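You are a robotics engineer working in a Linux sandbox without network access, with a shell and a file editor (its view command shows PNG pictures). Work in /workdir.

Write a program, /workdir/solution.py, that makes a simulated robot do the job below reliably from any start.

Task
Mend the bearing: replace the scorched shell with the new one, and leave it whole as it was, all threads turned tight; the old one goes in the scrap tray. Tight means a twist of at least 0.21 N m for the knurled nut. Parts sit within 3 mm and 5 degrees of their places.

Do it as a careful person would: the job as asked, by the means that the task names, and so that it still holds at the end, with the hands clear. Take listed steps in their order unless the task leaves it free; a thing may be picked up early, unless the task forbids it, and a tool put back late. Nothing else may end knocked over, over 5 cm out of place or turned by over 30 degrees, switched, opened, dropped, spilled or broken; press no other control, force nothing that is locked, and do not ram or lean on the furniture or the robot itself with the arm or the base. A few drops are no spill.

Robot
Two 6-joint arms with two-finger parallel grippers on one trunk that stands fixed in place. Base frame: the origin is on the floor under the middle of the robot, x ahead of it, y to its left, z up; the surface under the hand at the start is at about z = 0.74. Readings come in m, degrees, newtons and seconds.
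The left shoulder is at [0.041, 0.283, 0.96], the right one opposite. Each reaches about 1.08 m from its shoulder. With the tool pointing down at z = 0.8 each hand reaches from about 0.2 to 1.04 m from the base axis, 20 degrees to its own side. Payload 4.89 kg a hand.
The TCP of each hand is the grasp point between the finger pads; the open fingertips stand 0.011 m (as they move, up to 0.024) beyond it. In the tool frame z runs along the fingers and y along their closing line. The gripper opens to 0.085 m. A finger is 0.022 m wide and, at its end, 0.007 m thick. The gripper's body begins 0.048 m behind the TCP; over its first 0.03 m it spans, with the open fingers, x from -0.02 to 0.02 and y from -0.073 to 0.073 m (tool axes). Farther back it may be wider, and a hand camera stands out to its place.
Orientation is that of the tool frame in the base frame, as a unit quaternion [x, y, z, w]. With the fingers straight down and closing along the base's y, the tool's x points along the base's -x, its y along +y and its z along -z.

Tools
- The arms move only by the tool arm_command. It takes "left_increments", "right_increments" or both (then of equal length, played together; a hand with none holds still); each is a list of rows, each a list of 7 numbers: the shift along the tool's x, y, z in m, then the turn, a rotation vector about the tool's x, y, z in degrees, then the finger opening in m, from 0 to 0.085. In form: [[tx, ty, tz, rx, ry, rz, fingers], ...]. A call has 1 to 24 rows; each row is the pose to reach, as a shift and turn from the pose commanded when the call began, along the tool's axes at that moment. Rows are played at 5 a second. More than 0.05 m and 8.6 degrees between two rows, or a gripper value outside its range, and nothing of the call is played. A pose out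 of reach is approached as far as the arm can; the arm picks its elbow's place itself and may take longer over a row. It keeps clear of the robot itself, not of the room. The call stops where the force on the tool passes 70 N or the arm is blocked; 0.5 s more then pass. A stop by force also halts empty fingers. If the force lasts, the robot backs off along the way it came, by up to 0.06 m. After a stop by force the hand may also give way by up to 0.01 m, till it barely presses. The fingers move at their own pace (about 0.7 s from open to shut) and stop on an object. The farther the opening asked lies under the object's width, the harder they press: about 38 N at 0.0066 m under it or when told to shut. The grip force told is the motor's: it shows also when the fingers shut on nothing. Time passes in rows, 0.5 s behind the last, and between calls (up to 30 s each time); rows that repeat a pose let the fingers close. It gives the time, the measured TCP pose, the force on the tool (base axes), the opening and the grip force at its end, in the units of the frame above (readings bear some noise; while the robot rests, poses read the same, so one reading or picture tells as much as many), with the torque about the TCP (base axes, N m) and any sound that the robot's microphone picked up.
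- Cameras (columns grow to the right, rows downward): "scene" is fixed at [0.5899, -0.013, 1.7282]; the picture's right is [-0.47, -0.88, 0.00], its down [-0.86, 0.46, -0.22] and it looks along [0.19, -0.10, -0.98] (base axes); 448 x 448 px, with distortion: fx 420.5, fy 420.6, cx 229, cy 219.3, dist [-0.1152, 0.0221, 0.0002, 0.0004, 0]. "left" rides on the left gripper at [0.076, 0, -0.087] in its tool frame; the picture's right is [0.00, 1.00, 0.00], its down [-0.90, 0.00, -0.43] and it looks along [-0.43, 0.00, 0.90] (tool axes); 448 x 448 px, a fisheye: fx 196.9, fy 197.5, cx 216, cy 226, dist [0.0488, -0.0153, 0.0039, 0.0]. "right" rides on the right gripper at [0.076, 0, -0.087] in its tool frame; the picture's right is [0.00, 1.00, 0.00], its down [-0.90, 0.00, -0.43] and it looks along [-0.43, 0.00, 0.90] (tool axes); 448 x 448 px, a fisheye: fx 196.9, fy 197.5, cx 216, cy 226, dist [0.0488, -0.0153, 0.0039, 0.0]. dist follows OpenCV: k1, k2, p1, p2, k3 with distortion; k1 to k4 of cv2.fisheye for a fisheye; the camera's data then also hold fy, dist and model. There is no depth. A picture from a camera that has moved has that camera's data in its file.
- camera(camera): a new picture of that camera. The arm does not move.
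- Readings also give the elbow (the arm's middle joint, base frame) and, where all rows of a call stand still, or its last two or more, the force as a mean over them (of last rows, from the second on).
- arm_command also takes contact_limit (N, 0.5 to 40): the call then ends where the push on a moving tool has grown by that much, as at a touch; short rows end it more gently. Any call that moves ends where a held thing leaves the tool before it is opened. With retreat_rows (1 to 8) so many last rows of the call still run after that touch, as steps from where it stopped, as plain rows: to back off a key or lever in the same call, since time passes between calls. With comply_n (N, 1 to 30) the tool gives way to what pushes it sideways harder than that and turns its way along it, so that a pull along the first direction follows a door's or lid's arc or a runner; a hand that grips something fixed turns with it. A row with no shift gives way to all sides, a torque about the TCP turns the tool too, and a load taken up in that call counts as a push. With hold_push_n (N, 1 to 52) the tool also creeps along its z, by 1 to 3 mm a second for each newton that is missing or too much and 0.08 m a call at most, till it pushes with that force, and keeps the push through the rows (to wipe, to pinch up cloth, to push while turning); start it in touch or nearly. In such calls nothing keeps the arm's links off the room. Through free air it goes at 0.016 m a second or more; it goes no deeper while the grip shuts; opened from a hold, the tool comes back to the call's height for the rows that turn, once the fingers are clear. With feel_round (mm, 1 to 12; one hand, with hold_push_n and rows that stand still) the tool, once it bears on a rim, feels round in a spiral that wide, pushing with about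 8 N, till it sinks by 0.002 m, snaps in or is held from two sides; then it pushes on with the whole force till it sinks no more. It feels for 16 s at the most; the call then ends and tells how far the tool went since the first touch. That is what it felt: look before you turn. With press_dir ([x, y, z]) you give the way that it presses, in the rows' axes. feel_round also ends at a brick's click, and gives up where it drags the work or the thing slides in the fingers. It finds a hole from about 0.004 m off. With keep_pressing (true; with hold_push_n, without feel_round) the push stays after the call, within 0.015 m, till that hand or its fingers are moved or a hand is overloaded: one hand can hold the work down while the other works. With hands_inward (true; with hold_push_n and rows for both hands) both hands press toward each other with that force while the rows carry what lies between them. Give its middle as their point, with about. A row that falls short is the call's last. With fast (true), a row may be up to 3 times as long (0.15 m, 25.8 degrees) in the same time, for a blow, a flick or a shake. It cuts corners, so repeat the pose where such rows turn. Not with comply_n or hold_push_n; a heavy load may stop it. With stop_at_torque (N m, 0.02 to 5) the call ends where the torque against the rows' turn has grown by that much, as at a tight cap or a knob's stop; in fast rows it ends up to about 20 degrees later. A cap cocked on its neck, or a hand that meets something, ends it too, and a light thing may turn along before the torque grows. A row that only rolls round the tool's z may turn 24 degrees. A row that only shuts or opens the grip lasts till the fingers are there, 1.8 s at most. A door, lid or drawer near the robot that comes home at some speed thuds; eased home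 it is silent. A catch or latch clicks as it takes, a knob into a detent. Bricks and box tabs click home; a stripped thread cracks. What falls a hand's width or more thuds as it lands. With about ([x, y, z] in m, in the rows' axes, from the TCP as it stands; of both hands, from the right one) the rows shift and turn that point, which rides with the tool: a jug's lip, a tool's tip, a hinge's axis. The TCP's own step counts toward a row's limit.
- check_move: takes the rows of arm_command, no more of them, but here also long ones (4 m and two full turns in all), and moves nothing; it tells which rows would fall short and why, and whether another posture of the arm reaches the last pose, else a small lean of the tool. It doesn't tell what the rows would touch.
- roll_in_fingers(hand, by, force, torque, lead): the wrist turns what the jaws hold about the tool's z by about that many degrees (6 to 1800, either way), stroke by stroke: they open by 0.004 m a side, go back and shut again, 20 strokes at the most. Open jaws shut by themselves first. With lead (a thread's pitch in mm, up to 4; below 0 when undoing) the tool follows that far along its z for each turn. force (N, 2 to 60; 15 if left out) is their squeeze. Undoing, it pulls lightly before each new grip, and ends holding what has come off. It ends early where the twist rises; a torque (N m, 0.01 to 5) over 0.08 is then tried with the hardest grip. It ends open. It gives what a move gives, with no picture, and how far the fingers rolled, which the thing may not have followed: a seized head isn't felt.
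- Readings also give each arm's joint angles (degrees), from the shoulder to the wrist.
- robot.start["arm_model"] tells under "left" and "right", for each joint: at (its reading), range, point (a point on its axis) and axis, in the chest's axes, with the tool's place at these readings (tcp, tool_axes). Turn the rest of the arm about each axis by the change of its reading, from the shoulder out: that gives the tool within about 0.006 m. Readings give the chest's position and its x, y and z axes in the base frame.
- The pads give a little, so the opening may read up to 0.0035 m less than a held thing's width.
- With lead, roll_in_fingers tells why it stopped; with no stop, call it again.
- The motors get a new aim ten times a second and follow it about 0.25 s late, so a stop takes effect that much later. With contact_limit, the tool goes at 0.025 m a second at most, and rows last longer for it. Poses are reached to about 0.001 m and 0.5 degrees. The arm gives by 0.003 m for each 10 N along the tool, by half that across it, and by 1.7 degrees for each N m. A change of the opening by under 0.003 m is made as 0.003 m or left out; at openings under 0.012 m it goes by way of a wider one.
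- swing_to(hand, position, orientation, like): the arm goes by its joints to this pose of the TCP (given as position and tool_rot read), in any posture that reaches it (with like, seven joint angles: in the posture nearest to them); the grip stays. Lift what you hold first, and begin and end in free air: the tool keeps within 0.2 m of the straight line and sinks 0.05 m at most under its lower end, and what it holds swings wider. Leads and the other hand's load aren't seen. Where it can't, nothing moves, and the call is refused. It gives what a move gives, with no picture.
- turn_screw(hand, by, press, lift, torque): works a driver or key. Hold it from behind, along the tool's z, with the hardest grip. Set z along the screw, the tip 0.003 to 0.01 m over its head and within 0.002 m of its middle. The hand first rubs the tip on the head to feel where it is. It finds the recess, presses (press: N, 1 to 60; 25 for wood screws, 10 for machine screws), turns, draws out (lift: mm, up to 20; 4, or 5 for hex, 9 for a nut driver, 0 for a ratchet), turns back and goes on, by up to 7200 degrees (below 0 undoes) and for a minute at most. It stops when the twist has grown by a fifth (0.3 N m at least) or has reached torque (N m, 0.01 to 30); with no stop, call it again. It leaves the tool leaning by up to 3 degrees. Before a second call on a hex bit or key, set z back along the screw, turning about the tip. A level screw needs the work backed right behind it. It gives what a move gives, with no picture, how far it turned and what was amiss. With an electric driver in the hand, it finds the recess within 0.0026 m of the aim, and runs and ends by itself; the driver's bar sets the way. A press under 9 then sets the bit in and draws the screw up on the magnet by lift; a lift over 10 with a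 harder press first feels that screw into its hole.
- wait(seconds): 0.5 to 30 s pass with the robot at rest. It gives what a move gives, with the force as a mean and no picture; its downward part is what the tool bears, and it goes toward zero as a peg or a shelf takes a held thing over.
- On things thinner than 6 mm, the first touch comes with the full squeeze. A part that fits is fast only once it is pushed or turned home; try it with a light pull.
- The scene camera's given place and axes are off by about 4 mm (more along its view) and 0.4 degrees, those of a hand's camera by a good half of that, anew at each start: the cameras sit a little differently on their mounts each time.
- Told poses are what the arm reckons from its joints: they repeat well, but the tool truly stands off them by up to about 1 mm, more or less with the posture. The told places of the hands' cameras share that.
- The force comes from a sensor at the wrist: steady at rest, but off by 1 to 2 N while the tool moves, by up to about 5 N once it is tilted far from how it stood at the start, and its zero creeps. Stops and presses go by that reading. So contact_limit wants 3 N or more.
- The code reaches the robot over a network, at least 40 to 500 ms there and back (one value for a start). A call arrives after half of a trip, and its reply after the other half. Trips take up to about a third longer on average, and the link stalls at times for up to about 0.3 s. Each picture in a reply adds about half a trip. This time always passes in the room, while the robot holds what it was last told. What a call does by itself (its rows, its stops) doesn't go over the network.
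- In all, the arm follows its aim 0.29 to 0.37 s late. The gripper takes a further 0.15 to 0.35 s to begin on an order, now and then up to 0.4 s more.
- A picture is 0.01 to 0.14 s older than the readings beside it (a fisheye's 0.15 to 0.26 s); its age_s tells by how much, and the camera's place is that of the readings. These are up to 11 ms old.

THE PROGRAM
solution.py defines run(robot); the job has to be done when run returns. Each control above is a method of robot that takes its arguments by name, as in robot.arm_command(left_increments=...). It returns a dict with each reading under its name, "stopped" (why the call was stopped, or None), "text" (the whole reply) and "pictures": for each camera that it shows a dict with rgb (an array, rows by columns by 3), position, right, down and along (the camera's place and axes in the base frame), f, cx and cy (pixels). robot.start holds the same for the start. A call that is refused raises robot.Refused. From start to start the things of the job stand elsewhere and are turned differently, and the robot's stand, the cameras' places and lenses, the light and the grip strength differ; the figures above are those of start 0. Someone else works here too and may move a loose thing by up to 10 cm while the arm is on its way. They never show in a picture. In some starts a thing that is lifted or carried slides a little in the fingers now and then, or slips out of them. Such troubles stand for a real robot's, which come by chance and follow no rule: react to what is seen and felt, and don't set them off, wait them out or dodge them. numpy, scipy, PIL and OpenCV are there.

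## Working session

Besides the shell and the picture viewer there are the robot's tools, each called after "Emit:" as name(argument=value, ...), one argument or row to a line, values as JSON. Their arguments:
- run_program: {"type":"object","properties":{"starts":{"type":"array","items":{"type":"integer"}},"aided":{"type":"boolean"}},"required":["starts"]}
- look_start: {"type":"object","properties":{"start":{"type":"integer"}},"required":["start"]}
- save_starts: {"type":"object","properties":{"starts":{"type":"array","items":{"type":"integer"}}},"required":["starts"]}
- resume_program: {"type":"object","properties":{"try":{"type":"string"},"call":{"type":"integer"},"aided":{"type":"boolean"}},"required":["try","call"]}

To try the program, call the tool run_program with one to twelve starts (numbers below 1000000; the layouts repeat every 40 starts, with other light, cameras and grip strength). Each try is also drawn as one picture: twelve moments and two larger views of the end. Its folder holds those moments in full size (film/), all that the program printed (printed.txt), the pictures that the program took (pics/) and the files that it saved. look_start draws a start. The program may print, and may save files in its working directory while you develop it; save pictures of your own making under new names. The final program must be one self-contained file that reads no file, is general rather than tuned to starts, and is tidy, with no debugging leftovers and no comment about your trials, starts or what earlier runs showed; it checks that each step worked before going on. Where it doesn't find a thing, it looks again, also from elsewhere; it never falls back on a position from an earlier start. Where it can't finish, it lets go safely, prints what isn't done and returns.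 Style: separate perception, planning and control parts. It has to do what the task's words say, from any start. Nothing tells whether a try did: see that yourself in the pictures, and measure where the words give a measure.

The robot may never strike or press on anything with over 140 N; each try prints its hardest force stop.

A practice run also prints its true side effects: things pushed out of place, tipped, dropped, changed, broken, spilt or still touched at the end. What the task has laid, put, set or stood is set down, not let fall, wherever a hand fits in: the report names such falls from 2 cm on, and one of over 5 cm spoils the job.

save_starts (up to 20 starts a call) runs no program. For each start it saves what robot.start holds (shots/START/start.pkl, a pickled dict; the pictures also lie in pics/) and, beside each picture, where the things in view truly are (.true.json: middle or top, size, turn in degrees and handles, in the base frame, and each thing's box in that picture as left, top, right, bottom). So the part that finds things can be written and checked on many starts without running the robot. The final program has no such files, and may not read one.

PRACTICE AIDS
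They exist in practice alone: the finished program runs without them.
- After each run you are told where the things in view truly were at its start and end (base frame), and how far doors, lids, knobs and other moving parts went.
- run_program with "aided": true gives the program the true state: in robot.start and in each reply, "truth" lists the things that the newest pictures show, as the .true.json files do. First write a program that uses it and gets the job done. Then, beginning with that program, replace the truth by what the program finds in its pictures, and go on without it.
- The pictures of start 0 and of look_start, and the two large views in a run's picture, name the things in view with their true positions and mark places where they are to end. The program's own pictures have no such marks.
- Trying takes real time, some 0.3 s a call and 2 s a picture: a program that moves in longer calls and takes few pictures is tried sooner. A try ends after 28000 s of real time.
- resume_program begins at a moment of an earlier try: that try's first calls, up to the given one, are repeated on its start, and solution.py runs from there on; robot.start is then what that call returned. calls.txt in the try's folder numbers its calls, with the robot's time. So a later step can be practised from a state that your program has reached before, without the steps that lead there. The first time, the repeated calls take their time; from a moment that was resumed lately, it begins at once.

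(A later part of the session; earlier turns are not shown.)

```bash
cd /workdir; cat src/00_head.py src/10_geom.py src/20_models.py src/25_kinds.py
```

```text
"""Mend a split bearing: nuts off, cap off, swap the upper shell, cap on, nuts on and tight.

Lengths are in metres and angles in degrees unless a name says otherwise. A pose is a 4 x 4 matrix.
The file has five parts: geometry, part models, perception, planning and control; the job follows them.
"""
from collections import namedtuple
from itertools import islice, product

import cv2
import numpy as np
from scipy import ndimage
from scipy.spatial import ConvexHull, KDTree
from scipy.spatial.transform import Rotation

MM = 0.001


# ======================================================================================================
# Geometry
# ======================================================================================================

def pose(position=(0, 0, 0), rotation=None):
    result = np.eye(4)
    result[:3, 3] = position
    if rotation is not None:
        result[:3, :3] = rotation
    return result


def shift(x=0.0, y=0.0, z=0.0):
    return pose((x, y, z))


def turn(axis, degrees):
    """A turn about 'x', 'y', 'z' or about a vector."""
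    vector = np.eye(3)['xyz'.index(axis)] if isinstance(axis, str) else unit(axis)
    return pose(rotation=Rotation.from_rotvec(vector * np.radians(degrees)).as_matrix())


def small_motion(step):
    """The pose for three shifts (m) followed by a rotation vector (rad)."""
    return pose(step[:3], Rotation.from_rotvec(step[3:]).as_matrix())


def motion_of(frame):
    """The inverse of small_motion."""
    return np.r_[frame[:3, 3], Rotation.from_matrix(frame[:3, :3]).as_rotvec()]


def inverse(frame):
    return pose(-frame[:3, :3].T @ frame[:3, 3], frame[:3, :3].T)


def carry(frame, points):
    return np.asarray(points, float) @ frame[:3, :3].T + frame[:3, 3]


def unit(vector):
    vector = np.asarray(vector, float)
    return vector / np.maximum(np.linalg.norm(vector, axis=-1, keepdims=True), 1e-12)


def wrap(degrees, period=360.0):
    return (degrees + period / 2) % period - period / 2


def lean(frame):
    """The angle between a frame's z axis and straight up."""
    return np.degrees(np.arccos(np.clip(frame[2, 2], -1, 1)))


def angle_between(first, second):
    return np.degrees(np.linalg.norm(motion_of(inverse(first) @ second)[3:]))


def roll_between(first, second):
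    """The part of the turn from one pose to another that goes round their own z."""
    change = first[..., :3, :3].swapaxes(-1, -2) @ second[..., :3, :3]
    return np.degrees(np.arctan2(change[..., 1, 0] - change[..., 0, 1], change[..., 0, 0] + change[..., 1, 1]))


def distance(first, second):
    return np.linalg.norm(first[:3, 3] - second[:3, 3])


def gap(first, second):
    """The distance between points, seen from above."""
    return np.linalg.norm(np.subtract(first, second)[..., :2], axis=-1)


def lifted(frame, height):
    return shift(z=height) @ frame


def at_height(frame, height):
    return lifted(frame, height - frame[2, 3])


def distances_to_line(points, start, end):
    """How far points lie from the line between two others, seen from above."""
    offsets, line = points[:, :2] - start[:2], end[:2] - start[:2]
    shares = np.clip(offsets @ line / max(line @ line, 1e-12), 0, 1)
    return np.linalg.norm(offsets - shares[:, None] * line, axis=1)


def box_clearance(boxes, points):
    """The least distance from any of the boxes (n x 3 x 2) to any of the points; below zero inside a box."""
    beyond = np.maximum(boxes[:, :, 0] - points[:, None], points[:, None] - boxes[:, :, 1])
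    distances = np.linalg.norm(np.maximum(beyond, 0), axis=2) + np.minimum(beyond.max(2, initial=-1), 0)
    return distances.min(initial=1.0)


def convex_hull(points):
    return points[ConvexHull(points).vertices]


def circle(radius, centre=(0, 0), start=0, end=360, sides=24):
    """Corners of a round outline or of an arc of it, anticlockwise if end > start."""
    whole = abs(end - start) == 360
    count = sides if whole else max(2, round(sides * abs(end - start) / 360)) + 1
    angles = np.radians(np.linspace(start, end, count, endpoint=not whole))
    return [(centre[0] + radius * np.cos(a), centre[1] + radius * np.sin(a)) for a in angles]


def rounded_box(half_x, half_y, radius=0.0):
    if not radius:
        return [(half_x, half_y), (-half_x, half_y), (-half_x, -half_y), (half_x, -half_y)]
    signs = ((1, 1), (-1, 1), (-1, -1), (1, -1))
    return [corner for k, (sx, sy) in enumerate(signs)
            for corner in circle(radius, (sx * (half_x - radius), sy * (half_y - radius)), 90 * k, 90 * k + 90, 16)]


class Prism:
    """An outline (mm; anticlockwise, holes clockwise) drawn out along z, or an x-z outline along y."""

    def __init__(self, loops, low, high, colour, along='z'):
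        self.loops = [np.array(loop, float) * MM for loop in loops]
        self.colour = colour
        self.axes = np.eye(3) if along == 'z' else np.array([[1.0, 0, 0], [0, 0, -1], [0, 1, 0]])
        self.low, self.high = (low * MM, high * MM) if along == 'z' else (-high * MM, -low * MM)
        self.starts = np.vstack(self.loops)
        self.sides = np.vstack([np.roll(loop, -1, 0) - loop for loop in self.loops])
        box_low, box_high = np.r_[self.starts.min(0), self.low], np.r_[self.starts.max(0), self.high]
        self.middle, self.radius = (box_low + box_high) / 2, np.linalg.norm(box_high - box_low) / 2
        self.corners = np.array([(*(start + share * side), level) for start, side in zip(self.starts, self.sides)
                                 for share in (0, 0.5) for level in (self.low, self.high)]) @ self.axes.T

    def _in_outline(self, points):
        rise = points[:, 1, None] - self.starts[:, 1]
        crosses = (rise >= 0) != (rise >= self.sides[:, 1])
        slope = self.sides[:, 0] / np.where(np.abs(self.sides[:, 1]) < 1e-12, 1e-12, self.sides[:, 1])
        return (crosses & (points[:, 0, None] < self.starts[:, 0] + rise * slope)).sum(1) % 2 == 1

    def contains(self, points):
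        local = points @ self.axes
        inside = (local[:, 2] > self.low) & (local[:, 2] < self.high)
        inside[inside] = self._in_outline(local[inside])
        return inside

    def first_hit(self, eye, directions):
        """How far each unit ray from the eye goes before it meets the prism."""
        eye, directions = eye @ self.axes, directions @ self.axes
        result = np.full(len(directions), np.inf)
        near = np.linalg.norm(np.cross(directions, self.middle - eye), axis=1) < self.radius
        rays = directions[near]
        reach = np.full(len(rays), np.inf)
        with np.errstate(divide='ignore', invalid='ignore'):
            for level in (self.low, self.high):
                t = np.nan_to_num((level - eye[2]) / rays[:, 2], nan=-1, posinf=-1, neginf=-1)
                reach = np.where((t > 0) & self._in_outline(eye[:2] + t[:, None] * rays[:, :2]),
                                 np.minimum(reach, t), reach)
            offset = self.starts - eye[:2]
            cross = rays[:, 0, None] * self.sides[:, 1] - rays[:, 1, None] * self.sides[:, 0]
            t = (offset[:, 0] * self.sides[:, 1] - offset[:, 1] * self.sides[:, 0]) / cross
            share = (offset[:, 0] * rays[:, 1, None] - offset[:, 1] * rays[:, 0, None]) / cross
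            level = eye[2] + t * rays[:, 2, None]
            wall = (t > 0) & (share >= 0) & (share <= 1) & (level > self.low) & (level < self.high)
        result[near] = np.minimum(reach, np.where(wall, t, np.inf).min(1, initial=np.inf))
        return result

    def edges(self, spacing):
        """Rows of: a point on an edge, its direction, the two faces' normals, and whether it is a crease."""
        rows, up = [], np.array([0, 0, 1.0])
        for loop in self.loops:
            sides = np.c_[np.roll(loop, -1, 0) - loop, np.zeros(len(loop))]
            normals = np.cross(unit(sides), up)
            for k, (corner, side, normal) in enumerate(zip(loop, sides, normals)):
                for share in _spread(np.linalg.norm(side), spacing):
                    for level, face in ((self.low, -up), (self.high, up)):
                        rows.append([np.r_[corner, level] + share * side, unit(side), normal, face, [1, 0, 0]])
                crease = normal @ normals[k - 1] < 0.85
                for share in _spread(self.high - self.low, spacing):
                    point = np.r_[corner, self.low + share * (self.high - self.low)]
                    rows.append([point, up, normal, normals[k - 1], [crease, 0, 0]])
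        rows = np.array(rows, float)
        return np.c_[(rows[:, :4] @ self.axes.T).reshape(-1, 12), rows[:, 4, 0]]

    def surface(self, spacing):
        """Rows of: a point on the surface and its normal."""
        low, high = self.starts.min(0), self.starts.max(0)
        grid = np.array([(low[0] + a * (high[0] - low[0]), low[1] + b * (high[1] - low[1]))
                         for a in _spread(high[0] - low[0], spacing) for b in _spread(high[1] - low[1], spacing)])
        rows = [[(*point, level), (0, 0, face)] for point in grid[self._in_outline(grid)]
                for level, face in ((self.low, -1), (self.high, 1))]
        lengths = np.linalg.norm(self.sides, axis=1)
        ends = np.cumsum(lengths)
        for way in _spread(ends[-1], spacing) * ends[-1]:
            k = np.searchsorted(ends, way)
            side = self.sides[k] / lengths[k]
            point = self.starts[k] + side * (way - ends[k] + lengths[k])
            rows += [[(*point, self.low + share * (self.high - self.low)), (side[1], -side[0], 0)]
                     for share in _spread(self.high - self.low, spacing)]
        return (np.array(rows, float) @ self.axes.T).reshape(-1, 6)


def _spread(length, spacing):
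    count = max(1, round(length / spacing))
    return (np.arange(count) + 0.5) / count


class Shape:
    """A rigid thing made of prisms, with sample points on its edges and on its faces."""

    def __init__(self, prisms, spacing=2 * MM):
        self.prisms = prisms
        edges = np.vstack([prism.edges(spacing) for prism in prisms])
        self.edges = edges[self._stands_out(edges)]
        faces = [prism.surface(2 * spacing) for prism in prisms]
        colours = np.concatenate([[prism.colour] * len(rows) for prism, rows in zip(prisms, faces)])
        faces = np.vstack(faces)
        outside = ~self.contains(faces[:, :3] + 0.2 * MM * faces[:, 3:])
        self.points, self.normals, self.colours = faces[outside, :3], faces[outside, 3:], colours[outside]
        self.outline = self.edges[:, :3]
        self.samples = np.vstack([self.outline, self.points])
        self.hull = convex_hull(self.outline)
        self.middle = (self.outline.min(0) + self.outline.max(0)) / 2
        self.radius = np.linalg.norm(self.outline - self.middle, axis=1).max()

    def _stands_out(self, edges):
        """Leaves out edges that are buried in the shape or lie in one of its flat faces."""
        first = edges[:, 6:9]
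        second = np.cross(edges[:, 3:6], first)
        angles = np.radians(np.arange(12) * 30 + 14)
        filled = sum(self.contains(edges[:, :3] + 0.3 * MM * (np.cos(a) * first + np.sin(a) * second)).astype(int)
                     for a in angles)
        return (filled < 12) & ((filled != 6) | (edges[:, 12] == 0))

    def contains(self, points):
        return np.any([prism.contains(points) for prism in self.prisms], axis=0)

    def first_hit(self, place, eye, directions):
        local_eye, local_directions = carry(inverse(place), eye), directions @ place[:3, :3]
        return np.min([prism.first_hit(local_eye, local_directions) for prism in self.prisms], axis=0)

    def lowest(self, place):
        return carry(place, self.hull)[:, 2].min()



# ======================================================================================================
# Models of the gripper and the parts (mm; the bearing's frame lies in the middle of the shaft, with
# x along the cap, y along the shaft and z up; every loose part has its origin in the middle of its foot)
# ======================================================================================================

NOMINAL_TABLE = 0.74
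SHAFT_HEIGHT = 46 * MM
STUD_OFFSET = 42 * MM
STUD_TOP = 40.3 * MM
CAP_TOP = 30 * MM
THREAD_START = 37.5 * MM
THREAD_PITCH = 1.25 * MM
NUT_HEIGHT = 17 * MM
TRAY_FLOOR = 4 * MM
FULL_OPENING = 0.085
CAMERA_PLACE = np.array([0.076, 0.0, -0.087, 1.0])
DOWN = pose(rotation=np.diag([-1.0, 1.0, -1.0]))


def tip_reach(opening):
    """How far the fingertips stand beyond the TCP at this opening."""
    return float(np.interp(opening, [0.0, 0.028, 0.035, 0.045, 0.060, 0.085],
                           [0.0238, 0.0234, 0.0230, 0.0217, 0.0189, 0.0107]))


class Gripper:
    """The room that the gripper takes between two openings, as boxes in the tool frame."""

    def __init__(self, narrowest, widest=None):
        widest = narrowest if widest is None else widest
        inner, outer = narrowest / 2 / MM, widest / 2 / MM
        tip, base = tip_reach(narrowest) / MM, tip_reach(widest) / MM
        finger = [(-11, 11, inner, outer + 7.5, base - 8, tip), (-11.5, 11.5, inner, outer + 15, base - 34, tip - 7),
                  (-19, 19, min(inner, 8), outer + 29, base - 58, tip - 34)]
        body = [(-20, 20, -min(73, outer + 52), min(73, outer + 52), -95, -48), (-45, 45, -45, 45, -240, -82),
                (-68, -40, -22, 22, -145, -82), (40, 106, -22, 22, -130, -76)]
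        mirrored = [(x0, x1, -y1, -y0, z0, z1) for x0, x1, y0, y1, z0, z1 in finger]
        self.boxes = np.array(finger + mirrored + body).reshape(-1, 3, 2) * MM
        self.corners = np.array([corner for box in self.boxes for corner in product(*box)])

    def clearance(self, tool, points):
        """The least distance from the gripper to any of the points; below zero if one lies inside it."""
        return box_clearance(self.boxes, carry(inverse(tool), points))

    def first_hit(self, place, eye, directions):
        """As for a shape, for rays from the hand's own camera, whose box is the last one."""
        eye, directions = carry(inverse(place), eye), directions @ place[:3, :3]
        spans = (self.boxes[:-1] - eye[:, None]) / np.where(directions == 0, 1e-12, directions)[:, None, :, None]
        enter, leave = spans.min(3).max(2), spans.max(3).min(2)
        return np.where((enter < leave) & (enter > 0), enter, np.inf).min(1)


def arch(half, top, chamfer):
    return [(half, 0), (half, top - chamfer), (half - chamfer, top), (chamfer - half, top),
            (-half, top - chamfer), (-half, 0)]


def hole(radius, centre=(0, 0)):
    return circle(radius, centre, 360, 0, 12)


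def shell_prisms(colour, way_up=1):
    def section(outline):
        return [[(way_up * x, way_up * z) for x, z in outline + circle(15.2, start=180, end=0)]]

    flange = section(arch(24.8, 28.5, 6.8))
    return [Prism(flange, 18.9, 22.3, colour, 'y'), Prism(flange, -22.3, -18.9, colour, 'y'),
            Prism(section(arch(20, 20.8, 7.9)), -18.9, 18.9, colour, 'y')]


def housing_prisms():
    prisms = [Prism([rounded_box(80, 30, 8.5)], -46, -34, 'blue'), Prism([rounded_box(55.7, 17.9)], -34, 0, 'blue'),
              Prism([circle(15.2, sides=32)], -24.5, 24.5, 'steel', 'y'), *shell_prisms('bronze', -1)[:2]]
    for side in (-1, 1):
        prisms += [Prism([circle(18, sides=32)], *sorted((side * 24.5, side * 60.6)), 'steel', 'y'),
                   Prism([circle(8.4, (side * 68.7, 0), sides=12)], -34, -30, 'dark'),
                   Prism([circle(3.65, (side * 42, 0), sides=12)], 0, 38.1, 'steel'),
                   Prism([circle(2.9, (side * 42, 0), sides=12)], 38.1, 40.3, 'steel')]
    return prisms


def cap_prisms():
    bridge = [(28.8, 0), (28.8, 30), (-28.8, 30), (-28.8, 0)] + arch(20.6, 21.6, 8.5)[::-1]
    wing = [(28.8, 13.8), (28.8, -13.8)] + circle(13.8, (42, 0), -90, 90), hole(4.8, (42, 0))
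    return [Prism([bridge], -17.4, 17.4, 'blue', 'y'), Prism([circle(5.8, sides=12)], 30, 45, 'brass'),
            *(Prism([[(side * x, side * y) for x, y in loop] for loop in wing], 0, 30, 'blue') for side in (-1, 1))]


def nut_prisms(x=0, foot=0):
    return [Prism([circle(radius, (x, 0), sides=sides), hole(4.7, (x, 0))], foot + low, foot + high, 'steel')
            for radius, sides, low, high in ((8.7, 24, 0, 5), (13.75, 32, 5, 17))]


def tray_prisms():
    outline = rounded_box(65, 60, 10)
    return [Prism([outline], 0, 4, 'red'), Prism([outline, rounded_box(62, 57, 7)[::-1]], 4, 32, 'red')]


def board_prisms():
    return [Prism([rounded_box(45, 45, 5)], 0, 14, 'wood')]


PAD_HALF_WIDTH = 11 * MM
Grasp = namedtuple('Grasp', 'tool width opening gripper cost')
Grasp.__doc__ = """The tool's pose in a part's frame, the width gripped, the opening to come in with, the room
that the gripper takes meanwhile, and a cost that grows as the hold gets poorer."""


def strip(start, end, count=13):
    return np.linspace(start, end, count)


def grasps_across(shape, closing, width, contacts, pitches, depths, sideways=(0,), cost=0.0):
    """Grasps that close along one axis of a part on the contact points given (mm, in the plane between the
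    pads). Pitch 0 comes from above, or else from the side; depth is how far the fingertips pass the middle
    of the contacts."""
    closing, contacts = unit(closing), np.asarray(contacts, float) * MM
    width, opening = width * MM, width * MM + 13 * MM
    gripper, grasps = Gripper(width + 2 * MM, opening), []
    for pitch, depth, aside, flip in product(pitches, depths, sideways, (1, -1)):
        inward = turn(closing, pitch)[:3, :3] @ ((0, -1.0, 0) if closing[2] else (0, 0, -1.0))
        across = np.cross(closing, inward)
        tips = contacts.mean(0) + (depth * inward + aside * across) * MM
        tool = pose(tips - tip_reach(width) * inward, np.c_[flip * across, flip * closing, inward])
        on_pad = contacts[((contacts - tips) @ inward < 0) & (np.abs((contacts - tips) @ across) < PAD_HALF_WIDTH)]
        purchase = np.linalg.norm(np.ptp(on_pad, axis=0)) if len(on_pad) else 0.0
        if purchase > 6 * MM and gripper.clearance(tool, shape.samples) > 0.5 * MM:
            grasps.append(Grasp(tool, width, opening, gripper, cost + 10 * MM / purchase + abs(aside) / 20))
    return grasps


def shell_grasps(shape):
    flange = [(x, 0, z) for x in range(-24, 25, 3) for z in range(1, 29, 3)
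              if np.hypot(x, z) > 15.2 and abs(x) + z < 46]
    over_shaft = [(x, 0, z) for x in (-8, 0, 8) for z in (20, 22, 28)]
    others = grasps_across(shape, (0, 1, 0), 44.9, flange, range(0, 360, 15), (-4, 2, 8), (-8, 0, 8), 0.3)
    others += grasps_across(shape, (1, 0, 0), 40.0, [(0, y, z) for y in (-9, 9) for z in (1, 5, 12)], (0, 180), [2.5],
                            cost=0.6)
    for end in (-20.6, 20.6):
        others += grasps_across(shape, (1, 0, 0), 49.6, strip((0, end, 0), (0, end, 21)), range(0, 360, 15),
                                (0, 6), (-6, 0, 6), 1.0)
    return grasps_across(shape, (0, 1, 0), 44.9, over_shaft, [0], [3.5]), others


def cap_grasps(shape):
    oiler = strip((0, 0, 31), (0, 0, 45))
    face = [(x, 0, z) for x in range(-27, 28, 3) for z in range(1, 30, 3) if abs(x) > 21 or z > 22]
    others = grasps_across(shape, (0, 1, 0), 34.8, face, range(0, 360, 15), (2, 8), cost=1.5)
    others += grasps_across(shape, (1, 0, 0), 12.9, oiler, (-50, -45, -40, 40, 45, 50), (1, 2.5), (-5, -3, 3, 5), 1.5)
    for side, pitch in ((1, 0), (-1, 180)):
        crown = [(x, side * y, 25.8) for x in (-9, 9) for y in (8, 17)]
        wing_top = [(side * 42 + x, y, 15) for x, y in circle(10, sides=8)]
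        wing_side = [(side * x, 0, z) for x in (40, 42) for z in range(3, 28, 4)]
        others += grasps_across(shape, (0, 0, 1), 8.4, crown, [pitch], [4.6], cost=1.5)
        others += grasps_across(shape, (0, 0, 1), 30.0, wing_top, range(0, 360, 15), [7], cost=4.0)
        others += grasps_across(shape, (0, 1, 0), 27.6, wing_side, range(0, 360, 15), [7], cost=4.0)
    return (grasps_across(shape, (1, 0, 0), 12.9, oiler, [0], [6])
            + grasps_across(shape, (0, 1, 0), 12.9, oiler, [0], [6], cost=1.0), others)


def nut_grasps(shape):
    def all_round(*how):
        grasps = grasps_across(shape, (0, 1, 0), 28.0, strip((0, 0, 5), (0, 0, 17)), *how)
        return [grasp._replace(tool=way @ grasp.tool) for way in [turn('z', angle) for angle in range(0, 180, 15)]
                for grasp in grasps]

    return all_round([0], [7.5]), all_round(range(0, 360, 15), (0.9, 3, 6), (-5.5, -3, 0, 3, 5.5), 0.5)


class Kind:
    """A kind of thing: its shape, telling colour and symmetry about z, the score of a clear sighting, the
    ways it can be set down, the grasps that suit its seat on the bearing, and all its grasps."""

    def __init__(self, prisms, colour, period, clear_score, spacing, other_rests=(), grasps=lambda shape: ([], [])):
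        self.shape = Shape(prisms, spacing * MM)
        self.colour, self.period, self.clear_score = colour, period, clear_score
        self.rests = [self.grounded(way) for way in (np.eye(4), *other_rests)]
        self.seating, others = grasps(self.shape)
        self.grasps = self.seating + others
        self.hull = convex_hull(self.shape.points[self.shape.colours == colour])
        self.turns = np.array([turn('z', angle) for angle in range(0, 360, period)])

    def grounded(self, way):
        """The thing turned this way, with its middle over the origin and its lowest point on z = 0."""
        middle = carry(way, self.shape.middle)
        return shift(-middle[0], -middle[1], -self.shape.lowest(way)) @ way

    def twins(self, place):
        """The poses that look the same as this one."""
        return place @ self.turns

    def alike(self, place, other):
        """Whether two poses differ by no more than a fit can make up for."""
        return (distance(place, other) < 12 * MM
                and np.einsum('kij,ij->k', self.twins(place)[:, :3, :3], other[:3, :3]).max() > 2.87)

    def twin_like(self, place, other):
        return min(self.twins(place), key=lambda twin: angle_between(twin, other))


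SHELL_RESTS = turn('y', 90), turn('x', 90), turn('x', 180)
HOUSING = Kind(housing_prisms(), 'blue', 180, 0.6, 2.5)
NEW_SHELL = Kind(shell_prisms('bronze'), 'bronze', 180, 0.68, 2, SHELL_RESTS, shell_grasps)
OLD_SHELL = Kind(shell_prisms('scorched'), 'scorched', 180, 0.6, 2, SHELL_RESTS, shell_grasps)
CAP = Kind(cap_prisms(), 'blue', 180, 0.68, 2, [turn('x', 90), turn('x', 128.5), turn('x', 165)], cap_grasps)
NUT = Kind(nut_prisms(), 'steel', 15, 0.7, 1.5, [turn('y', 44), turn('y', 90), turn('y', 180)], nut_grasps)
TRAY = Kind(tray_prisms(), 'red', 180, 0.5, 4)
BOARD = Kind(board_prisms(), 'wood', 90, 0.4, 4)
BEARING = Kind(housing_prisms() + shell_prisms('scorched') + cap_prisms()
               + nut_prisms(-42, 30) + nut_prisms(42, 30), 'blue', 180, 0.55, 2.5)
```

```bash
cd /workdir; cat src/40_plan.py
```

```text
# ======================================================================================================
# Planning: what is known of the workplace, what an arm reaches, and how to take, carry and lay things
# ======================================================================================================

STANDOFF = 45 * MM
Goal = namedtuple('Goal', 'places cost')
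Goal.__doc__ = 'Poses for a part that are as good as one another, and their cost.'
Transfer = namedtuple('Transfer', 'grasp place')


class Part:
    """A thing of the job: its seat in the bearing's frame, its pose (None while it is held or unknown),
    whether a hand has been at it, whether the hand that had it last set it down, and where it was pushed from."""

    def __init__(self, name, kind, seat=None):
        self.name, self.kind, self.seat = name, kind, seat
        self.place, self.touched, self.set_down, self.shoves = None, False, False, []

    @property
    def middle(self):
        return carry(self.place, self.kind.shape.middle)


class Workplace:
    """All that is known of the table and the things on it."""

    def __init__(self):
        self.table, self.map = NOMINAL_TABLE, TableMap()
        self.bearing = Part('bearing', BEARING)
        self.tray, self.board = Part('scrap tray', TRAY), Part('parts board', BOARD)
        self.old_shell = Part('scorched shell', OLD_SHELL, np.eye(4))
        self.new_shell = Part('new shell', NEW_SHELL, np.eye(4))
        self.cap = Part('cap', CAP, np.eye(4))
        self.nuts = [Part(name, NUT, shift(side * STUD_OFFSET, 0, CAP_TOP))
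                     for name, side in (('first nut', -1), ('second nut', 1))]
        self.parts = [self.bearing, self.tray, self.board, self.old_shell, self.new_shell, self.cap, *self.nuts]

    def set_bearing(self, place):
        """From here on the bearing is known as a housing with parts on their seats."""
        self.bearing.kind, self.bearing.place = HOUSING, place
        self.table = place[2, 3] - SHAFT_HEIGHT
        for part in (self.old_shell, self.cap, *self.nuts):
            part.place = self.seat(part)

    def seat(self, part):
        return self.bearing.place @ part.seat

    def height_on_seat(self, part):
        """How far a part stands above its seat, or None if it is not in line with that."""
        offset = inverse(self.seat(part)) @ part.place
        return offset[2, 3] if np.hypot(*offset[:2, 3]) < 4 * MM and lean(offset) < 10 else None

    def lies_in_tray(self, part):
        middle = carry(inverse(self.tray.place), part.middle)
        return np.all(np.abs(middle - TRAY.shape.middle) < np.ptp(TRAY.shape.hull, axis=0) / 2)

    def bodies(self, without=None):
        return [Body(part.kind.shape, part.place) for part in self.parts
                if part.place is not None and part is not without]

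    def obstacles(self, without=None):
        """Points all over the known things."""
        return np.vstack([np.zeros((0, 3))] + [carry(body.place, body.shape.samples) for body in self.bodies(without)])

    def clutter_tops(self):
        heights = self.map.clutter.ravel()
        return np.c_[self.map.centres, self.table + heights][heights > 0]

    def depth_in_clutter(self, points, thick=False):
        """How deep the worst of each group of points lies in the room that unknown things may take.
        Thick points stand for an arm's links, and need room to their sides too."""
        heights = self.map.at(self.map.clutter_nearby if thick else self.map.clutter, points)
        return np.maximum((self.table + heights - points[..., 2]) * (heights > 0), 0).max(-1)


class Chain:
    """The joints of one arm, to tell which tool poses it reaches and in what posture."""

    LEAST_BEND, END_MARGIN = 14, 8
    LINK_ROOM = 0.09

    def __init__(self, start, hand):
        model = start['arm_model'][hand]
        chest = pose(start['chest position'], np.transpose(start['chest axes']))
        real = np.linalg.norm(model['axis'], axis=1) > 0.5
        self.axes = unit(np.array(model['axis'])[real]) @ chest[:3, :3].T
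        self.points = carry(chest, np.array(model['point'])[real])
        self.home = np.array(model['at'])[real]
        self.limits = np.array(model['range'])[real] + (self.END_MARGIN, -self.END_MARGIN)
        self.limits[2, 0] = self.LEAST_BEND
        self.tool = chest @ pose(model['tcp'], Rotation.from_matrix(np.transpose(model['tool_axes'])).as_matrix())
        self.roll_sign = np.sign(self.axes[-1] @ self.tool[:3, 2])

    def forward(self, angles):
        """For rows of joint angles: the tool's pose, and each joint's axis and place."""
        frames, axes, points = np.tile(np.eye(4), (len(angles), 1, 1)), [], []
        for axis, point, change in zip(self.axes, self.points, np.radians(angles - self.home).T):
            axes.append(frames[:, :3, :3] @ axis)
            points.append(frames[:, :3, :3] @ point + frames[:, :3, 3])
            step = np.tile(np.eye(4), (len(angles), 1, 1))
            step[:, :3, :3] = Rotation.from_rotvec(np.outer(change, axis)).as_matrix()
            step[:, :3, 3] = point - step[:, :3, :3] @ point
            frames = frames @ step
        return frames @ self.tool, np.stack(axes, 1), np.stack(points, 1)

    def postures(self, tools):
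        """For each tool pose: whether it is reached, the wrist's roll, and points under the forearm and wrist."""
        angles = np.tile(self.home, (len(tools), 1))
        angles[:, -1] += self.roll_sign * roll_between(self.tool, tools)
        for _ in range(18):
            reached, axes, points = self.forward(angles)
            misses = np.c_[tools[:, :3, 3] - reached[:, :3, 3],
                           Rotation.from_matrix(tools[:, :3, :3] @ reached[:, :3, :3].swapaxes(1, 2)).as_rotvec()]
            slopes = np.concatenate([np.cross(axes, reached[:, None, :3, 3] - points), axes], axis=2)
            damped = slopes @ slopes.swapaxes(1, 2) + 1e-4 * np.eye(6)
            steps = np.linalg.solve(damped, slopes @ misses[..., None])[..., 0]
            angles += np.degrees(steps / np.maximum(1, np.abs(steps).max(1, keepdims=True) / 0.4))
            angles[:, :-1] = np.clip(angles[:, :-1], *self.limits[:-1].T)
        rolls = self.roll_sign * wrap(angles[:, -1])
        good = (np.abs(misses).max(1) < 1 * MM) & (np.abs(rolls) < self.limits[-1, 1])
        links = np.linspace(points[:, 2:5], points[:, 3:6], 5, axis=1).reshape(len(tools), -1, 3)
        return good, rolls, links - (0, 0, self.LINK_ROOM)


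class Planner:
    """Chooses grasps, places, viewpoints and routes by their costs."""

    MOST_TILT, SIDE_ROOM, HEADROOM, LOWEST_CARRY, PUSH = 55, 20 * MM, 10 * MM, 50 * MM, 55 * MM

    def __init__(self, work):
        self.work = work

    def efforts(self, arm, tools):
        """The cost for an arm of each tool pose; endless where it does not get there."""
        good, rolls, links = arm.chain.postures(tools)
        good &= links[..., 2].min(1) > self.work.table
        costs = np.abs(rolls - arm.roll) / 400 + self.work.depth_in_clutter(links, thick=True) / 0.02
        return np.where(good, costs, np.inf)

    def crowding(self, tool, gripper, obstacles):
        """The cost of having little room round the gripper; endless where it would touch something."""
        room = gripper.clearance(tool, obstacles[np.linalg.norm(obstacles - tool[:3, 3], axis=1) < 0.15])
        if room < 0.5 * MM:
            return np.inf
        return 3 * max(0.0, 1 - room / (12 * MM)) + self.work.depth_in_clutter(carry(tool, gripper.corners)) / 0.03

    def tilt_costs(self, tools, grasps):
        """The cost of each tool pose's tilt; endless where it is too flat, or its gripper would touch the table."""
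        tilts = np.degrees(np.arccos(np.clip(-tools[:, 2, 2], -1, 1)))
        steep = np.nonzero(tilts < self.MOST_TILT)[0]
        lowest = np.array([(grasps[k].gripper.corners @ tools[k, 2, :3]).min() + tools[k, 2, 3] for k in steep])
        costs = np.full(len(tools), np.inf)
        costs[steep] = np.where(lowest > self.work.table + 1.3 * MM, tilts[steep] / 25, np.inf)
        return costs

    def suited(self, grasps, goals):
        """The grasps in which the table lets a part stand as one of the goals has it."""
        ways_up = {tuple(np.round(place[2], 3)): place for goal in goals for place in goal.places}
        tools = np.array([grasp.tool for grasp in grasps])
        costs = [self.tilt_costs(place @ tools, grasps) for place in ways_up.values()]
        return [grasp for grasp, *own in zip(grasps, *costs) if min(own, default=np.inf) < np.inf]

    def ranked(self, arm, tools, grasps, costs, obstacles):
        """Yields the cost and index of each tool pose that the arm can take with its grasp, the cheap ones first."""
        costs = costs + self.tilt_costs(tools, grasps)
        usable = np.argsort(costs)[:np.isfinite(costs).sum()]
        for batch in (usable[k:k + 100] for k in range(0, len(usable), 100)):
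            totals = costs[batch] + self.efforts(arm, lifted(tools[batch], STANDOFF))
            entries = [(total + self.crowding(tools[k], grasps[k].gripper, obstacles), k)
                       for total, k in zip(totals, batch) if total < np.inf]
            yield from sorted(entry for entry in entries if entry[0] < np.inf)

    def takes(self, arm, part, place, grasps):
        """Yields the cost and grasp for each way to take a part that lies at this place."""
        tools = place @ np.reshape([grasp.tool for grasp in grasps], (-1, 4, 4))
        costs = np.array([grasp.cost for grasp in grasps])
        for cost, k in self.ranked(arm, tools, grasps, costs, self.work.obstacles(part)):
            yield cost, grasps[k]

    def put(self, arm, part, grasp, goals):
        """The cost and place of the best goal for a part held in this grasp; the place is None if there is none."""
        places = np.reshape([place for goal in goals for place in goal.places], (-1, 4, 4))
        costs = np.array([goal.cost for goal in goals for _ in goal.places])
        best = next(self.ranked(arm, places @ grasp.tool, [grasp] * len(costs), costs, self.work.obstacles(part)), None)
        return (np.inf, None) if best is None else (best[0], places[best[1]])

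    def transfer(self, arm, part, grasps, goals):
        """The best way to take a part and bring it to one of the goals, or None."""
        takes = islice(self.takes(arm, part, part.place, self.suited(grasps, goals)), 120)
        ways = ((cost, grasp, *self.put(arm, part, grasp, goals)) for cost, grasp in takes)
        ways = [(take + put, Transfer(grasp, place))
                for take, grasp, put, place in islice((way for way in ways if way[3] is not None), 6)]
        return min(ways, key=lambda way: way[0])[1] if ways else None

    def pushes_clear(self, part):
        """Yields the level pushes that would bring a part away from other things, each with its cost."""
        work, points = self.work, carry(part.place, part.kind.shape.outline)
        others = np.vstack([work.obstacles(part), work.clutter_tops()])
        others = KDTree(others[others[:, 2] > points[:, 2].min() + 3 * MM])
        for x, y in circle(self.PUSH, sides=12):
            push = np.array([x, y, 0])
            closeness = [np.maximum(1 - others.query(points + share * push)[0] / (40 * MM), 0).mean()
                         for share in (0, 0.3, 0.6, 1)]
            if closeness[-1] < closeness[0] and work.map.at(work.map.inland, points + push).min() > 30 * MM:
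                yield push, 8 * sum(closeness)

    def shoves(self, part):
        """Yields the first tool pose, the push and the cost for each way to push a part clear with shut fingers."""
        points = carry(part.place, part.kind.shape.outline)
        tilts = [np.eye(4)] + [turn((x, y, 0), 25) for x, y in circle(1.0, sides=4)]
        for (push, cost), aside in product(self.pushes_clear(part), np.arange(-45, 46, 15) * MM):
            lane = pose(part.middle) @ turn('z', np.degrees(np.arctan2(push[1], push[0]))) @ shift(y=aside)
            met = carry(inverse(lane), points)
            met = met[np.abs(met[:, 1]) < 3 * MM]
            for height, tilt, roll in product((7 * MM, 16 * MM) if len(met) else (), tilts, range(0, 360, 90)):
                tips = lane @ shift(met[:, 0].min() - 20 * MM, 0, met[:, 2].min() + height)
                tool = tips @ tilt @ turn('z', roll) @ DOWN @ shift(z=-tip_reach(0))
                yield tool, push, cost + abs(aside) / (15 * MM) + height / (5 * MM)

    def best_shove(self, arm, part):
        """The tool poses at the start and end of the best push of a part that has not been tried yet, or None."""
        ways = [way for way in self.shoves(part) if all(distance(way[0], tried) > 20 * MM for tried in part.shoves)]
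        tools, costs = np.reshape([way[0] for way in ways], (-1, 4, 4)), np.array([way[2] for way in ways])
        shut, obstacles = Grasp(None, 0.0, 0.0, Gripper(0.0), 0.0), self.work.obstacles(part)
        for _, k in self.ranked(arm, tools, [shut] * len(ways), costs, self.work.obstacles()):
            path = [pose(share * ways[k][1]) @ tools[k] for share in (0, 0.3, 0.6, 1)]
            if all(shut.gripper.clearance(tool, obstacles) > 4 * MM for tool in path):
                return path[0], path[-1]
        return None

    def reaches_over(self, arm, points, height):
        """For each point, the least cost of holding the tool straight down at a height over it."""
        tools = np.array([shift(*point[:2], height) @ turn('z', angle) @ DOWN for point in points for angle in (0, 90)])
        return self.efforts(arm, tools).reshape(-1, 2).min(1)

    def fitness_cost(self, arm):
        """How ill an arm suits the work: it has to reach the studs, and should reach the tray and the table round."""
        work = self.work
        studs = [work.seat(nut)[:3, 3] for nut in work.nuts]
        tray = [] if work.tray.place is None else [work.tray.middle]
        around = circle(0.12, work.bearing.place[:2, 3], sides=8)
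        return (self.reaches_over(arm, studs, work.table + 0.16).sum()
                + np.minimum(self.reaches_over(arm, studs + tray, work.table + 0.07), 20).sum()
                + np.minimum(self.reaches_over(arm, around, work.table + 0.07), 5).mean())

    def spots(self, part, rest, arms, count=5):
        """Goals on bare table near the bearing, clear of its edge and of other things, that all these arms reach."""
        work, shape = self.work, part.kind.shape
        room = work.map.room(work.bodies(part))
        steps = np.arange(-0.36, 0.37, 0.015)
        points = np.array(list(product(steps, steps))) + work.bearing.place[:2, 3]
        points = points[work.map.at(room, points) > 25 * MM]
        if not len(points):
            return []
        ways = np.array([turn('z', angle) @ rest for angle in range(0, 360, 30)])
        feet = points[:, None, None] + np.array([carry(way, shape.hull)[:, :2] for way in ways])
        free, inland = work.map.at(room, feet).min(2), work.map.at(work.map.inland, feet).min(2)
        costs = (np.linalg.norm(points - work.bearing.place[:2, 3], axis=1)[:, None] / 0.08
                 + work.map.at(work.map.clutter_nearby, feet).max(2) / 0.06
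                 + np.maximum(40 * MM - free, 0) / (8 * MM) + np.maximum(90 * MM - inland, 0) / (25 * MM))
        costs[(free < 10 * MM) | (inland < 25 * MM)] = np.inf
        for arm in arms:
            costs += self.reaches_over(arm, points, work.table + 0.2)[:, None]
        goals = []
        for _ in range(count):
            k = costs.min(1).argmin()
            goals += [Goal(part.kind.twins(shift(*points[k], work.table) @ way), cost)
                      for way, cost in zip(ways, costs[k]) if cost < np.inf]
            costs[np.linalg.norm(points - points[k], axis=1) < 40 * MM] = np.inf
        return goals

    def steps_to_upright(self, part, arm, main):
        """Yields lists of goals for an arm that moves a part, the better ones first: upright; lying so that the
        main arm can set it upright next; lying in each of the other ways, from the least tilted one on."""
        upright = self.spots(part, part.kind.rests[0], {arm, main})
        yield upright
        lying = [self.spots(part, rest, {arm, main}, 3) for rest in part.kind.rests[1:]]
        righting = self.suited(part.kind.grasps, upright)
        onward = [Goal(goal.places, goal.cost + next(self.takes(main, part, goal.places[0], righting), [np.inf])[0])
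                  for goals in lying for goal in goals]
        yield [goal for goal in onward if goal.cost < np.inf]
        yield from lying

    def in_tray(self, part):
        floor = self.work.tray.place @ shift(z=TRAY_FLOOR)
        return [Goal(part.kind.twins(floor @ turn('z', angle) @ rest), 0.0)
                for rest in part.kind.rests for angle in range(0, 360, 30)]

    def viewpoint(self, arm, point, height, unlike=()):
        """The cost and tool pose of the best view down on a point, from elsewhere than the camera places given."""
        choices = list(product((0.0, 0.04, 0.07, 0.10, 0.14, 0.19), range(0, 360, 30)))
        tools = np.array([shift(*point[:2], self.work.table + height) @ turn('z', angle) @ DOWN @ shift(-ahead)
                          for ahead, angle in choices])
        corners = Gripper(FULL_OPENING).corners @ tools[:, :3, :3].swapaxes(1, 2) + tools[:, None, :3, 3]
        costs = self.efforts(arm, tools) + self.work.depth_in_clutter(corners) / 0.03
        costs += np.array([abs(ahead - 0.04) / 0.03 for ahead, _ in choices])
        for earlier in unlike:
            costs += np.maximum(0.09 - gap((tools @ CAMERA_PLACE)[:, :3], earlier), 0) / 0.02
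        best = tools[costs.argmin()]
        return costs.min(), at_height(best, max(best[2, 3], self.clear_height(best, best, arm.solid)))

    def clear_height(self, start, end, solid):
        """The least height of the tool at which the points that ride with it pass over everything on a way."""
        offsets = np.vstack([solid @ frame[:3, :3].T for frame in (start, end)])
        radii = gap(offsets, 0) + self.SIDE_ROOM
        things = np.vstack([self.work.obstacles(), self.work.clutter_tops() + (0, 0, self.HEADROOM)])
        gaps = distances_to_line(things, start[:3, 3], end[:3, 3])
        near = gaps < radii.max()
        depths = np.where(radii > gaps[near, None], -offsets[:, 2], -np.inf).max(1)
        return np.max(things[near, 2] + depths + self.HEADROOM,
                      initial=self.work.table + self.LOWEST_CARRY - offsets[:, 2].min())

    def route(self, start, end, solid):
        """The poses to pass on a way that goes up, across and down."""
        height = self.clear_height(start, end, solid)
        return [at_height(frame, height) for frame in (start, end) if frame[2, 3] < height - 3 * MM] + [end]
```

```bash
cd /workdir; cat src/50_control.py
```

```text
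# ======================================================================================================
# Control: cameras, arm moves, and the skills of the hands
# ======================================================================================================

class Mishap(Exception):
    """A step did not go as planned; it can be tried again."""


class Unfinished(Exception):
    """The job cannot be finished."""


Load = namedtuple('Load', 'part grasp')


class Camera:
    def __init__(self, robot, name, mount):
        self.robot, self.name, self.mount = robot, name, mount
        self.tint = table_tint(robot.start['pictures'][name]['rgb'])

    def view(self, blockers=()):
        return View(self.robot.camera(camera=self.name)['pictures'][self.name], self.tint, self.mount, blockers)


class Arm:
    """One arm, its gripper and its camera. Rows count from the commanded pose, so that is kept as the aim."""

    ROW_TURN, ROW_ROLL, CALL_ROWS, MOST_CALLS = 8.0, 23.9, 21, 8

    def __init__(self, robot, hand, readings):
        self.robot, self.hand, self.readings = robot, hand, readings
        self.chain = Chain(robot.start, hand)
        self.camera = Camera(robot, hand, Estimate(np.eye(4), 2.5, 0.3))
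        self.aim, self.opening = self.tool, min(self.width, FULL_OPENING)
        self.load, self.parked = None, False

    def reading(self, name):
        return self.readings[f'{self.hand}_{name}']

    @property
    def tool(self):
        return pose(self.reading('position'), Rotation.from_quat(self.reading('tool_rot')).as_matrix())

    @property
    def width(self):
        return self.reading('width')

    @property
    def roll(self):
        """The wrist's angle, counted about the tool's z."""
        return self.chain.roll_sign * self.reading('joint angles')[-1]

    @property
    def twist(self):
        """The torque against a roll about the tool's z."""
        return -np.dot(self.reading('moment'), self.tool[:3, 2])

    @property
    def load_place(self):
        return self.tool @ inverse(self.load.grasp.tool)

    @property
    def solid(self):
        """Points, in the tool's frame, that outline the gripper and what it holds."""
        if not self.load:
            return Gripper(0.0, FULL_OPENING).corners
        hull = carry(inverse(self.load.grasp.tool), self.load.part.kind.shape.hull)
        return np.vstack([self.load.grasp.gripper.corners, hull])

    def _note(self, reply):
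        """Takes the readings of a reply in, and makes sure that the load is still held."""
        self.readings.update(reply)
        if self.load and (self.width < max(self.load.grasp.width - 4 * MM, self.opening + 1.5 * MM)
                          or 'left the tool' in (reply['stopped'] or '')):
            part, part.place = self.load.part, self.load_place
            self.load, self.aim = None, self.tool
            raise Mishap(f'the {part.name} slipped out of the fingers')

    def _play(self, steps, end, **limits):
        """Plays steps (a shift, then a rotation vector in degrees). Tells whether one of the limits ended them."""
        start, rows = self.aim, [[*map(float, step), float(self.opening)] for step in steps]
        try:
            reply = self.robot.arm_command(**{f'{self.hand}_increments': rows}, **limits)
        except self.robot.Refused as refusal:
            raise Mishap(f'a move was refused ({refusal})') from refusal
        self._note(reply)
        stopped, line = reply['stopped'] or '', unit(end[:3, 3] - start[:3, 3])
        if "row's line" in stopped:
            self.aim = pose(start[:3, 3] + line * (line @ (self.tool[:3, 3] - start[:3, 3])), start[:3, :3])
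        elif stopped or any('out of reach' in name for name in reply):
            self.aim = self.tool
        else:
            self.aim = end
        if stopped and 'asked' not in stopped:
            raise Mishap(f'the {self.hand} arm was stopped')
        return bool(stopped)

    def _path(self, target, stride):
        """The poses, a row apart, on the straight way to a target; the tool rolls the way that the wrist allows."""
        start, way = self.aim, target[:3, 3] - self.aim[:3, 3]
        roll = roll_between(start, target)
        if abs(roll) > 5 or np.linalg.norm(way) > 0.1:
            wanted = self.chain.postures(target[None])[1][0] - self.roll
            roll = wanted + wrap(roll - wanted)
        swing = motion_of(inverse(start) @ target @ turn('z', -roll)) * (0, 0, 0, 1, 1, 1)
        angle = np.hypot(roll, np.degrees(np.linalg.norm(swing)))
        count = 1 + int(max(np.linalg.norm(way) / stride, angle / self.ROW_TURN))
        return [pose(share * way) @ start @ small_motion(share * swing) @ turn('z', share * roll)
                for share in np.arange(1, count + 1) / count]

    def move(self, target, opening=None, stride=0.04, **limits):
        """Goes straight to a pose, in as many calls as it takes. Tells whether a limit ended the move."""
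        self.opening = self.opening if opening is None else opening
        length = distance(self.aim, target)
        for _ in range(self.MOST_CALLS):
            path = self._path(target, stride)
            leg, *later = np.array_split(path, 1 + (len(path) - 1) // self.CALL_ROWS)
            steps = np.array([motion_of(inverse(self.aim) @ frame) for frame in leg])
            if self._play(np.c_[steps[:, :3], np.degrees(steps[:, 3:])], leg[-1], **limits):
                return True
            if not later:
                break
        else:
            raise Mishap(f'the {self.hand} arm did not get where it should')
        if not limits and length > 0.01:
            drift = motion_of(inverse(self.aim) @ self.tool)
            self.aim = self.aim @ small_motion(drift * (1.0 if np.linalg.norm(drift[:3]) > 4 * MM else 0.3))
        return False

    def feel_to(self, target, force, stride=3 * MM):
        """Moves slowly towards a pose till the hand meets this force; tells whether it did."""
        return self.move(target, stride=stride, contact_limit=force)

    def roll_by(self, degrees, lead=0.0, row=ROW_ROLL, **limits):
        """Rolls round the tool's z, advancing by a lead for each turn. Tells whether a limit ended the roll."""
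        count, advance = int(np.ceil(abs(degrees) / row + 1e-6)), lead * degrees / 360
        steps = np.outer(np.arange(1, count + 1) / count, (0, 0, advance, 0, 0, degrees))
        return self._play(steps, self.aim @ shift(z=advance) @ turn('z', degrees), **limits)

    def grip(self, opening):
        self.opening = float(np.clip(opening, 0.0, FULL_OPENING))
        self._play([np.zeros(6)], self.aim)

    def settle(self):
        self._note({'stopped': None, **self.robot.wait(seconds=0.5)})

    def squeezes(self):
        """Whether the fingers, once at rest, press on something."""
        if self.width > self.opening + 2 * MM:
            self.settle()
        return self.width > self.opening + 2 * MM

    def view(self, of_load=False):
        """A picture from the hand's camera, once the arm is at rest."""
        self.settle()
        blockers = [Body(Gripper(self.width), self.tool)]
        if self.load and not of_load:
            blockers.append(Body(self.load.part.kind.shape, self.load_place))
        return self.camera.view(blockers)


class Hands:
    """Carries things about with either arm, while the other waits out of the way."""

    PARKING = {'left': (0.55, 0.38, 1.10), 'right': (0.55, -0.38, 1.10)}
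    SQUEEZE, TOUCH = 8 * MM, 5.0

    def __init__(self, robot, planner):
        readings = dict(robot.start)
        self.arms = [Arm(robot, hand, readings) for hand in self.PARKING]
        self.planner = planner

    def _follow(self, arm, target, opening):
        *route, end = self.planner.route(arm.aim, target, arm.solid)
        stride = 20 * MM if arm.load else 40 * MM
        for waypoint in route:
            arm.move(waypoint, stride=stride)
        arm.move(end, opening, stride)

    def park(self, arms=None):
        for arm in self.arms if arms is None else arms:
            if not arm.parked:
                target = pose(self.PARKING[arm.hand]) @ DOWN
                if arm.aim[2, 3] > self.planner.work.table + 0.2:
                    arm.move(at_height(arm.aim, max(arm.aim[2, 3], target[2, 3])))
                self._follow(arm, target, None)
                arm.parked = True

    def travel(self, arm, target, opening=None):
        self.park([other for other in self.arms if other is not arm])
        arm.parked = False
        self._follow(arm, target, opening)

    def reach_round(self, arm, part, grasp):
        """Brings the open fingers to either side of a part."""
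        tool = part.place @ grasp.tool
        self.travel(arm, tool @ shift(z=-STANDOFF), grasp.opening)
        part.touched = True
        arm.feel_to(tool, self.TOUCH, 5 * MM)
        if distance(arm.tool, tool) > 4 * MM:
            self.withdraw(arm)
            raise Mishap(f'the fingers did not get round the {part.name}')

    def shut_on(self, arm, part, grasp):
        arm.grip(grasp.width - self.SQUEEZE)
        if abs(arm.width - grasp.width) > 3.5 * MM:
            self.release(arm, grasp.opening)
            raise Mishap(f'the fingers did not shut on the {part.name}')

    def lift(self, arm, part, grasp):
        """Raises a part that the fingers have shut on, no higher than it has to go to be clear."""
        arm.load, part.place, part.set_down = Load(part, grasp), None, False
        height = max(self.planner.clear_height(arm.aim, arm.aim, arm.solid), arm.aim[2, 3] + 5 * MM)
        arm.move(at_height(arm.aim, height), stride=10 * MM)

    def take(self, arm, part, grasp):
        self.reach_round(arm, part, grasp)
        self.shut_on(arm, part, grasp)
        self.lift(arm, part, grasp)

    def withdraw(self, arm):
        arm.move(arm.aim @ shift(z=-STANDOFF), stride=15 * MM)

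    def release(self, arm, opening):
        arm.load = None
        arm.grip(opening)
        self.withdraw(arm)

    def lay(self, arm, place):
        """Lowers the load till it rests on something at this place, and lets it go. A load that touches early
        may hang askew in the fingers, and is pressed level."""
        part, grasp = arm.load
        tool = place @ grasp.tool
        self.travel(arm, lifted(tool, STANDOFF))
        touched = arm.feel_to(lifted(tool, -15 * MM), self.TOUCH)
        if touched and arm.tool[2, 3] > tool[2, 3] + 6 * MM:
            touched = arm.feel_to(lifted(tool, -15 * MM), 2.5 * self.TOUCH, 2 * MM)
        if not touched or arm.tool[2, 3] > tool[2, 3] + 15 * MM:
            arm.move(lifted(tool, STANDOFF))
            raise Mishap(f'the {part.name} did not come to rest where it should')
        part.place, part.set_down = place, True
        self.release(arm, grasp.opening)

    def shove(self, arm, part, start, end):
        """Pushes a part along gently, with the fingers shut."""
        self.travel(arm, start @ shift(z=-STANDOFF), 0.0)
        part.touched, part.set_down = True, False
        part.shoves.append(start)
        if not arm.feel_to(start, self.TOUCH, 5 * MM):
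            arm.feel_to(end, 3 * self.TOUCH, 2 * MM)
            part.place = pose(arm.aim[:3, 3] - start[:3, 3]) @ part.place
            arm.move(pose(4 * MM * unit(start[:3, 3] - end[:3, 3])) @ arm.aim)
        self.withdraw(arm)

    def let_go(self, arm):
        """Lowers the load where it is till it rests on something, and leaves it there."""
        height = carry(arm.aim, arm.solid)[:, 2].min() - self.planner.work.table
        arm.feel_to(lifted(arm.aim, -height - 10 * MM), self.TOUCH)
        self.release(arm, arm.load.grasp.opening)


class Threads:
    """Turns the knurled nuts on their studs, a stroke of the wrist at a time."""

    STROKE_END, OPEN, LIGHT, HARD = 165, 36 * MM, 24 * MM, 0.0
    RESISTANCE, AIM_TWIST, LEAST_TWIST = 0.1, 0.35, 0.27

    def __init__(self, arm):
        self.arm = arm

    def wind_back(self, direction):
        self.arm.grip(self.OPEN)
        self.arm.roll_by(-direction * self.STROKE_END - self.arm.roll)

    def stroke(self, direction, **limits):
        """Turns the nut with a light grip as far as the wrist goes; gives the angle and whether a limit ended it."""
        self.arm.grip(self.LIGHT)
        if self.arm.width < self.LIGHT + 1.5 * MM:
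            raise Mishap('the fingers missed the nut')
        before = self.arm.roll
        stopped = self.arm.roll_by(direction * self.STROKE_END - before, THREAD_PITCH, **limits)
        return abs(self.arm.roll - before), stopped

    def holds(self):
        """Whether the nut in the fingers withstands a light pull; if not, it has been lifted a little."""
        start = self.arm.aim
        held = self.arm.feel_to(lifted(start, 7 * MM), 4.0, 1.5 * MM)
        if held:
            self.arm.move(start)
        return held

    def undo(self, height):
        """Unscrews the nut between the fingers, which stands this high on its seat, and ends holding it."""
        to_go = (THREAD_START - CAP_TOP - height) / THREAD_PITCH * 360
        for count in range(12):
            self.wind_back(-1)
            if count == 0 or to_go < -360:
                self.arm.grip(self.HARD)
                self.arm.roll_by(-20, row=3)
            to_go -= self.stroke(-1)[0]
            if to_go < 0 and not self.holds():
                return
        raise Mishap('the nut did not come off')

    def tighten(self):
        """Turns the nut on in small steps with the hardest grip; gives the greatest twist that it took."""
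        self.arm.grip(self.OPEN)
        idle = self.arm.twist
        if self.arm.roll > self.STROKE_END - 90:
            self.arm.roll_by(-120)
        self.arm.settle()
        idle = (idle + self.arm.twist) / 2
        self.arm.grip(self.HARD)
        twists = [0.0]
        while twists[-1] < self.AIM_TWIST and len(twists) <= (36 if max(twists) > 0.12 else 18):
            self.arm.roll_by(2.5, row=1.25)
            twists.append(self.arm.twist - idle)
        self.arm.grip(self.OPEN)
        return max(twists)

    def run_down(self):
        """Screws the nut between the fingers on till it is tight; gives the number of turns that this took."""
        turned = 0.0
        for _ in range(18):
            self.wind_back(1)
            angle, resisted = self.stroke(1, stop_at_torque=self.RESISTANCE)
            turned += angle
            if (resisted or turned > 7 * 360) and self.tighten() > self.LEAST_TWIST:
                return turned / 360
        raise Mishap('the nut did not get tight')
```

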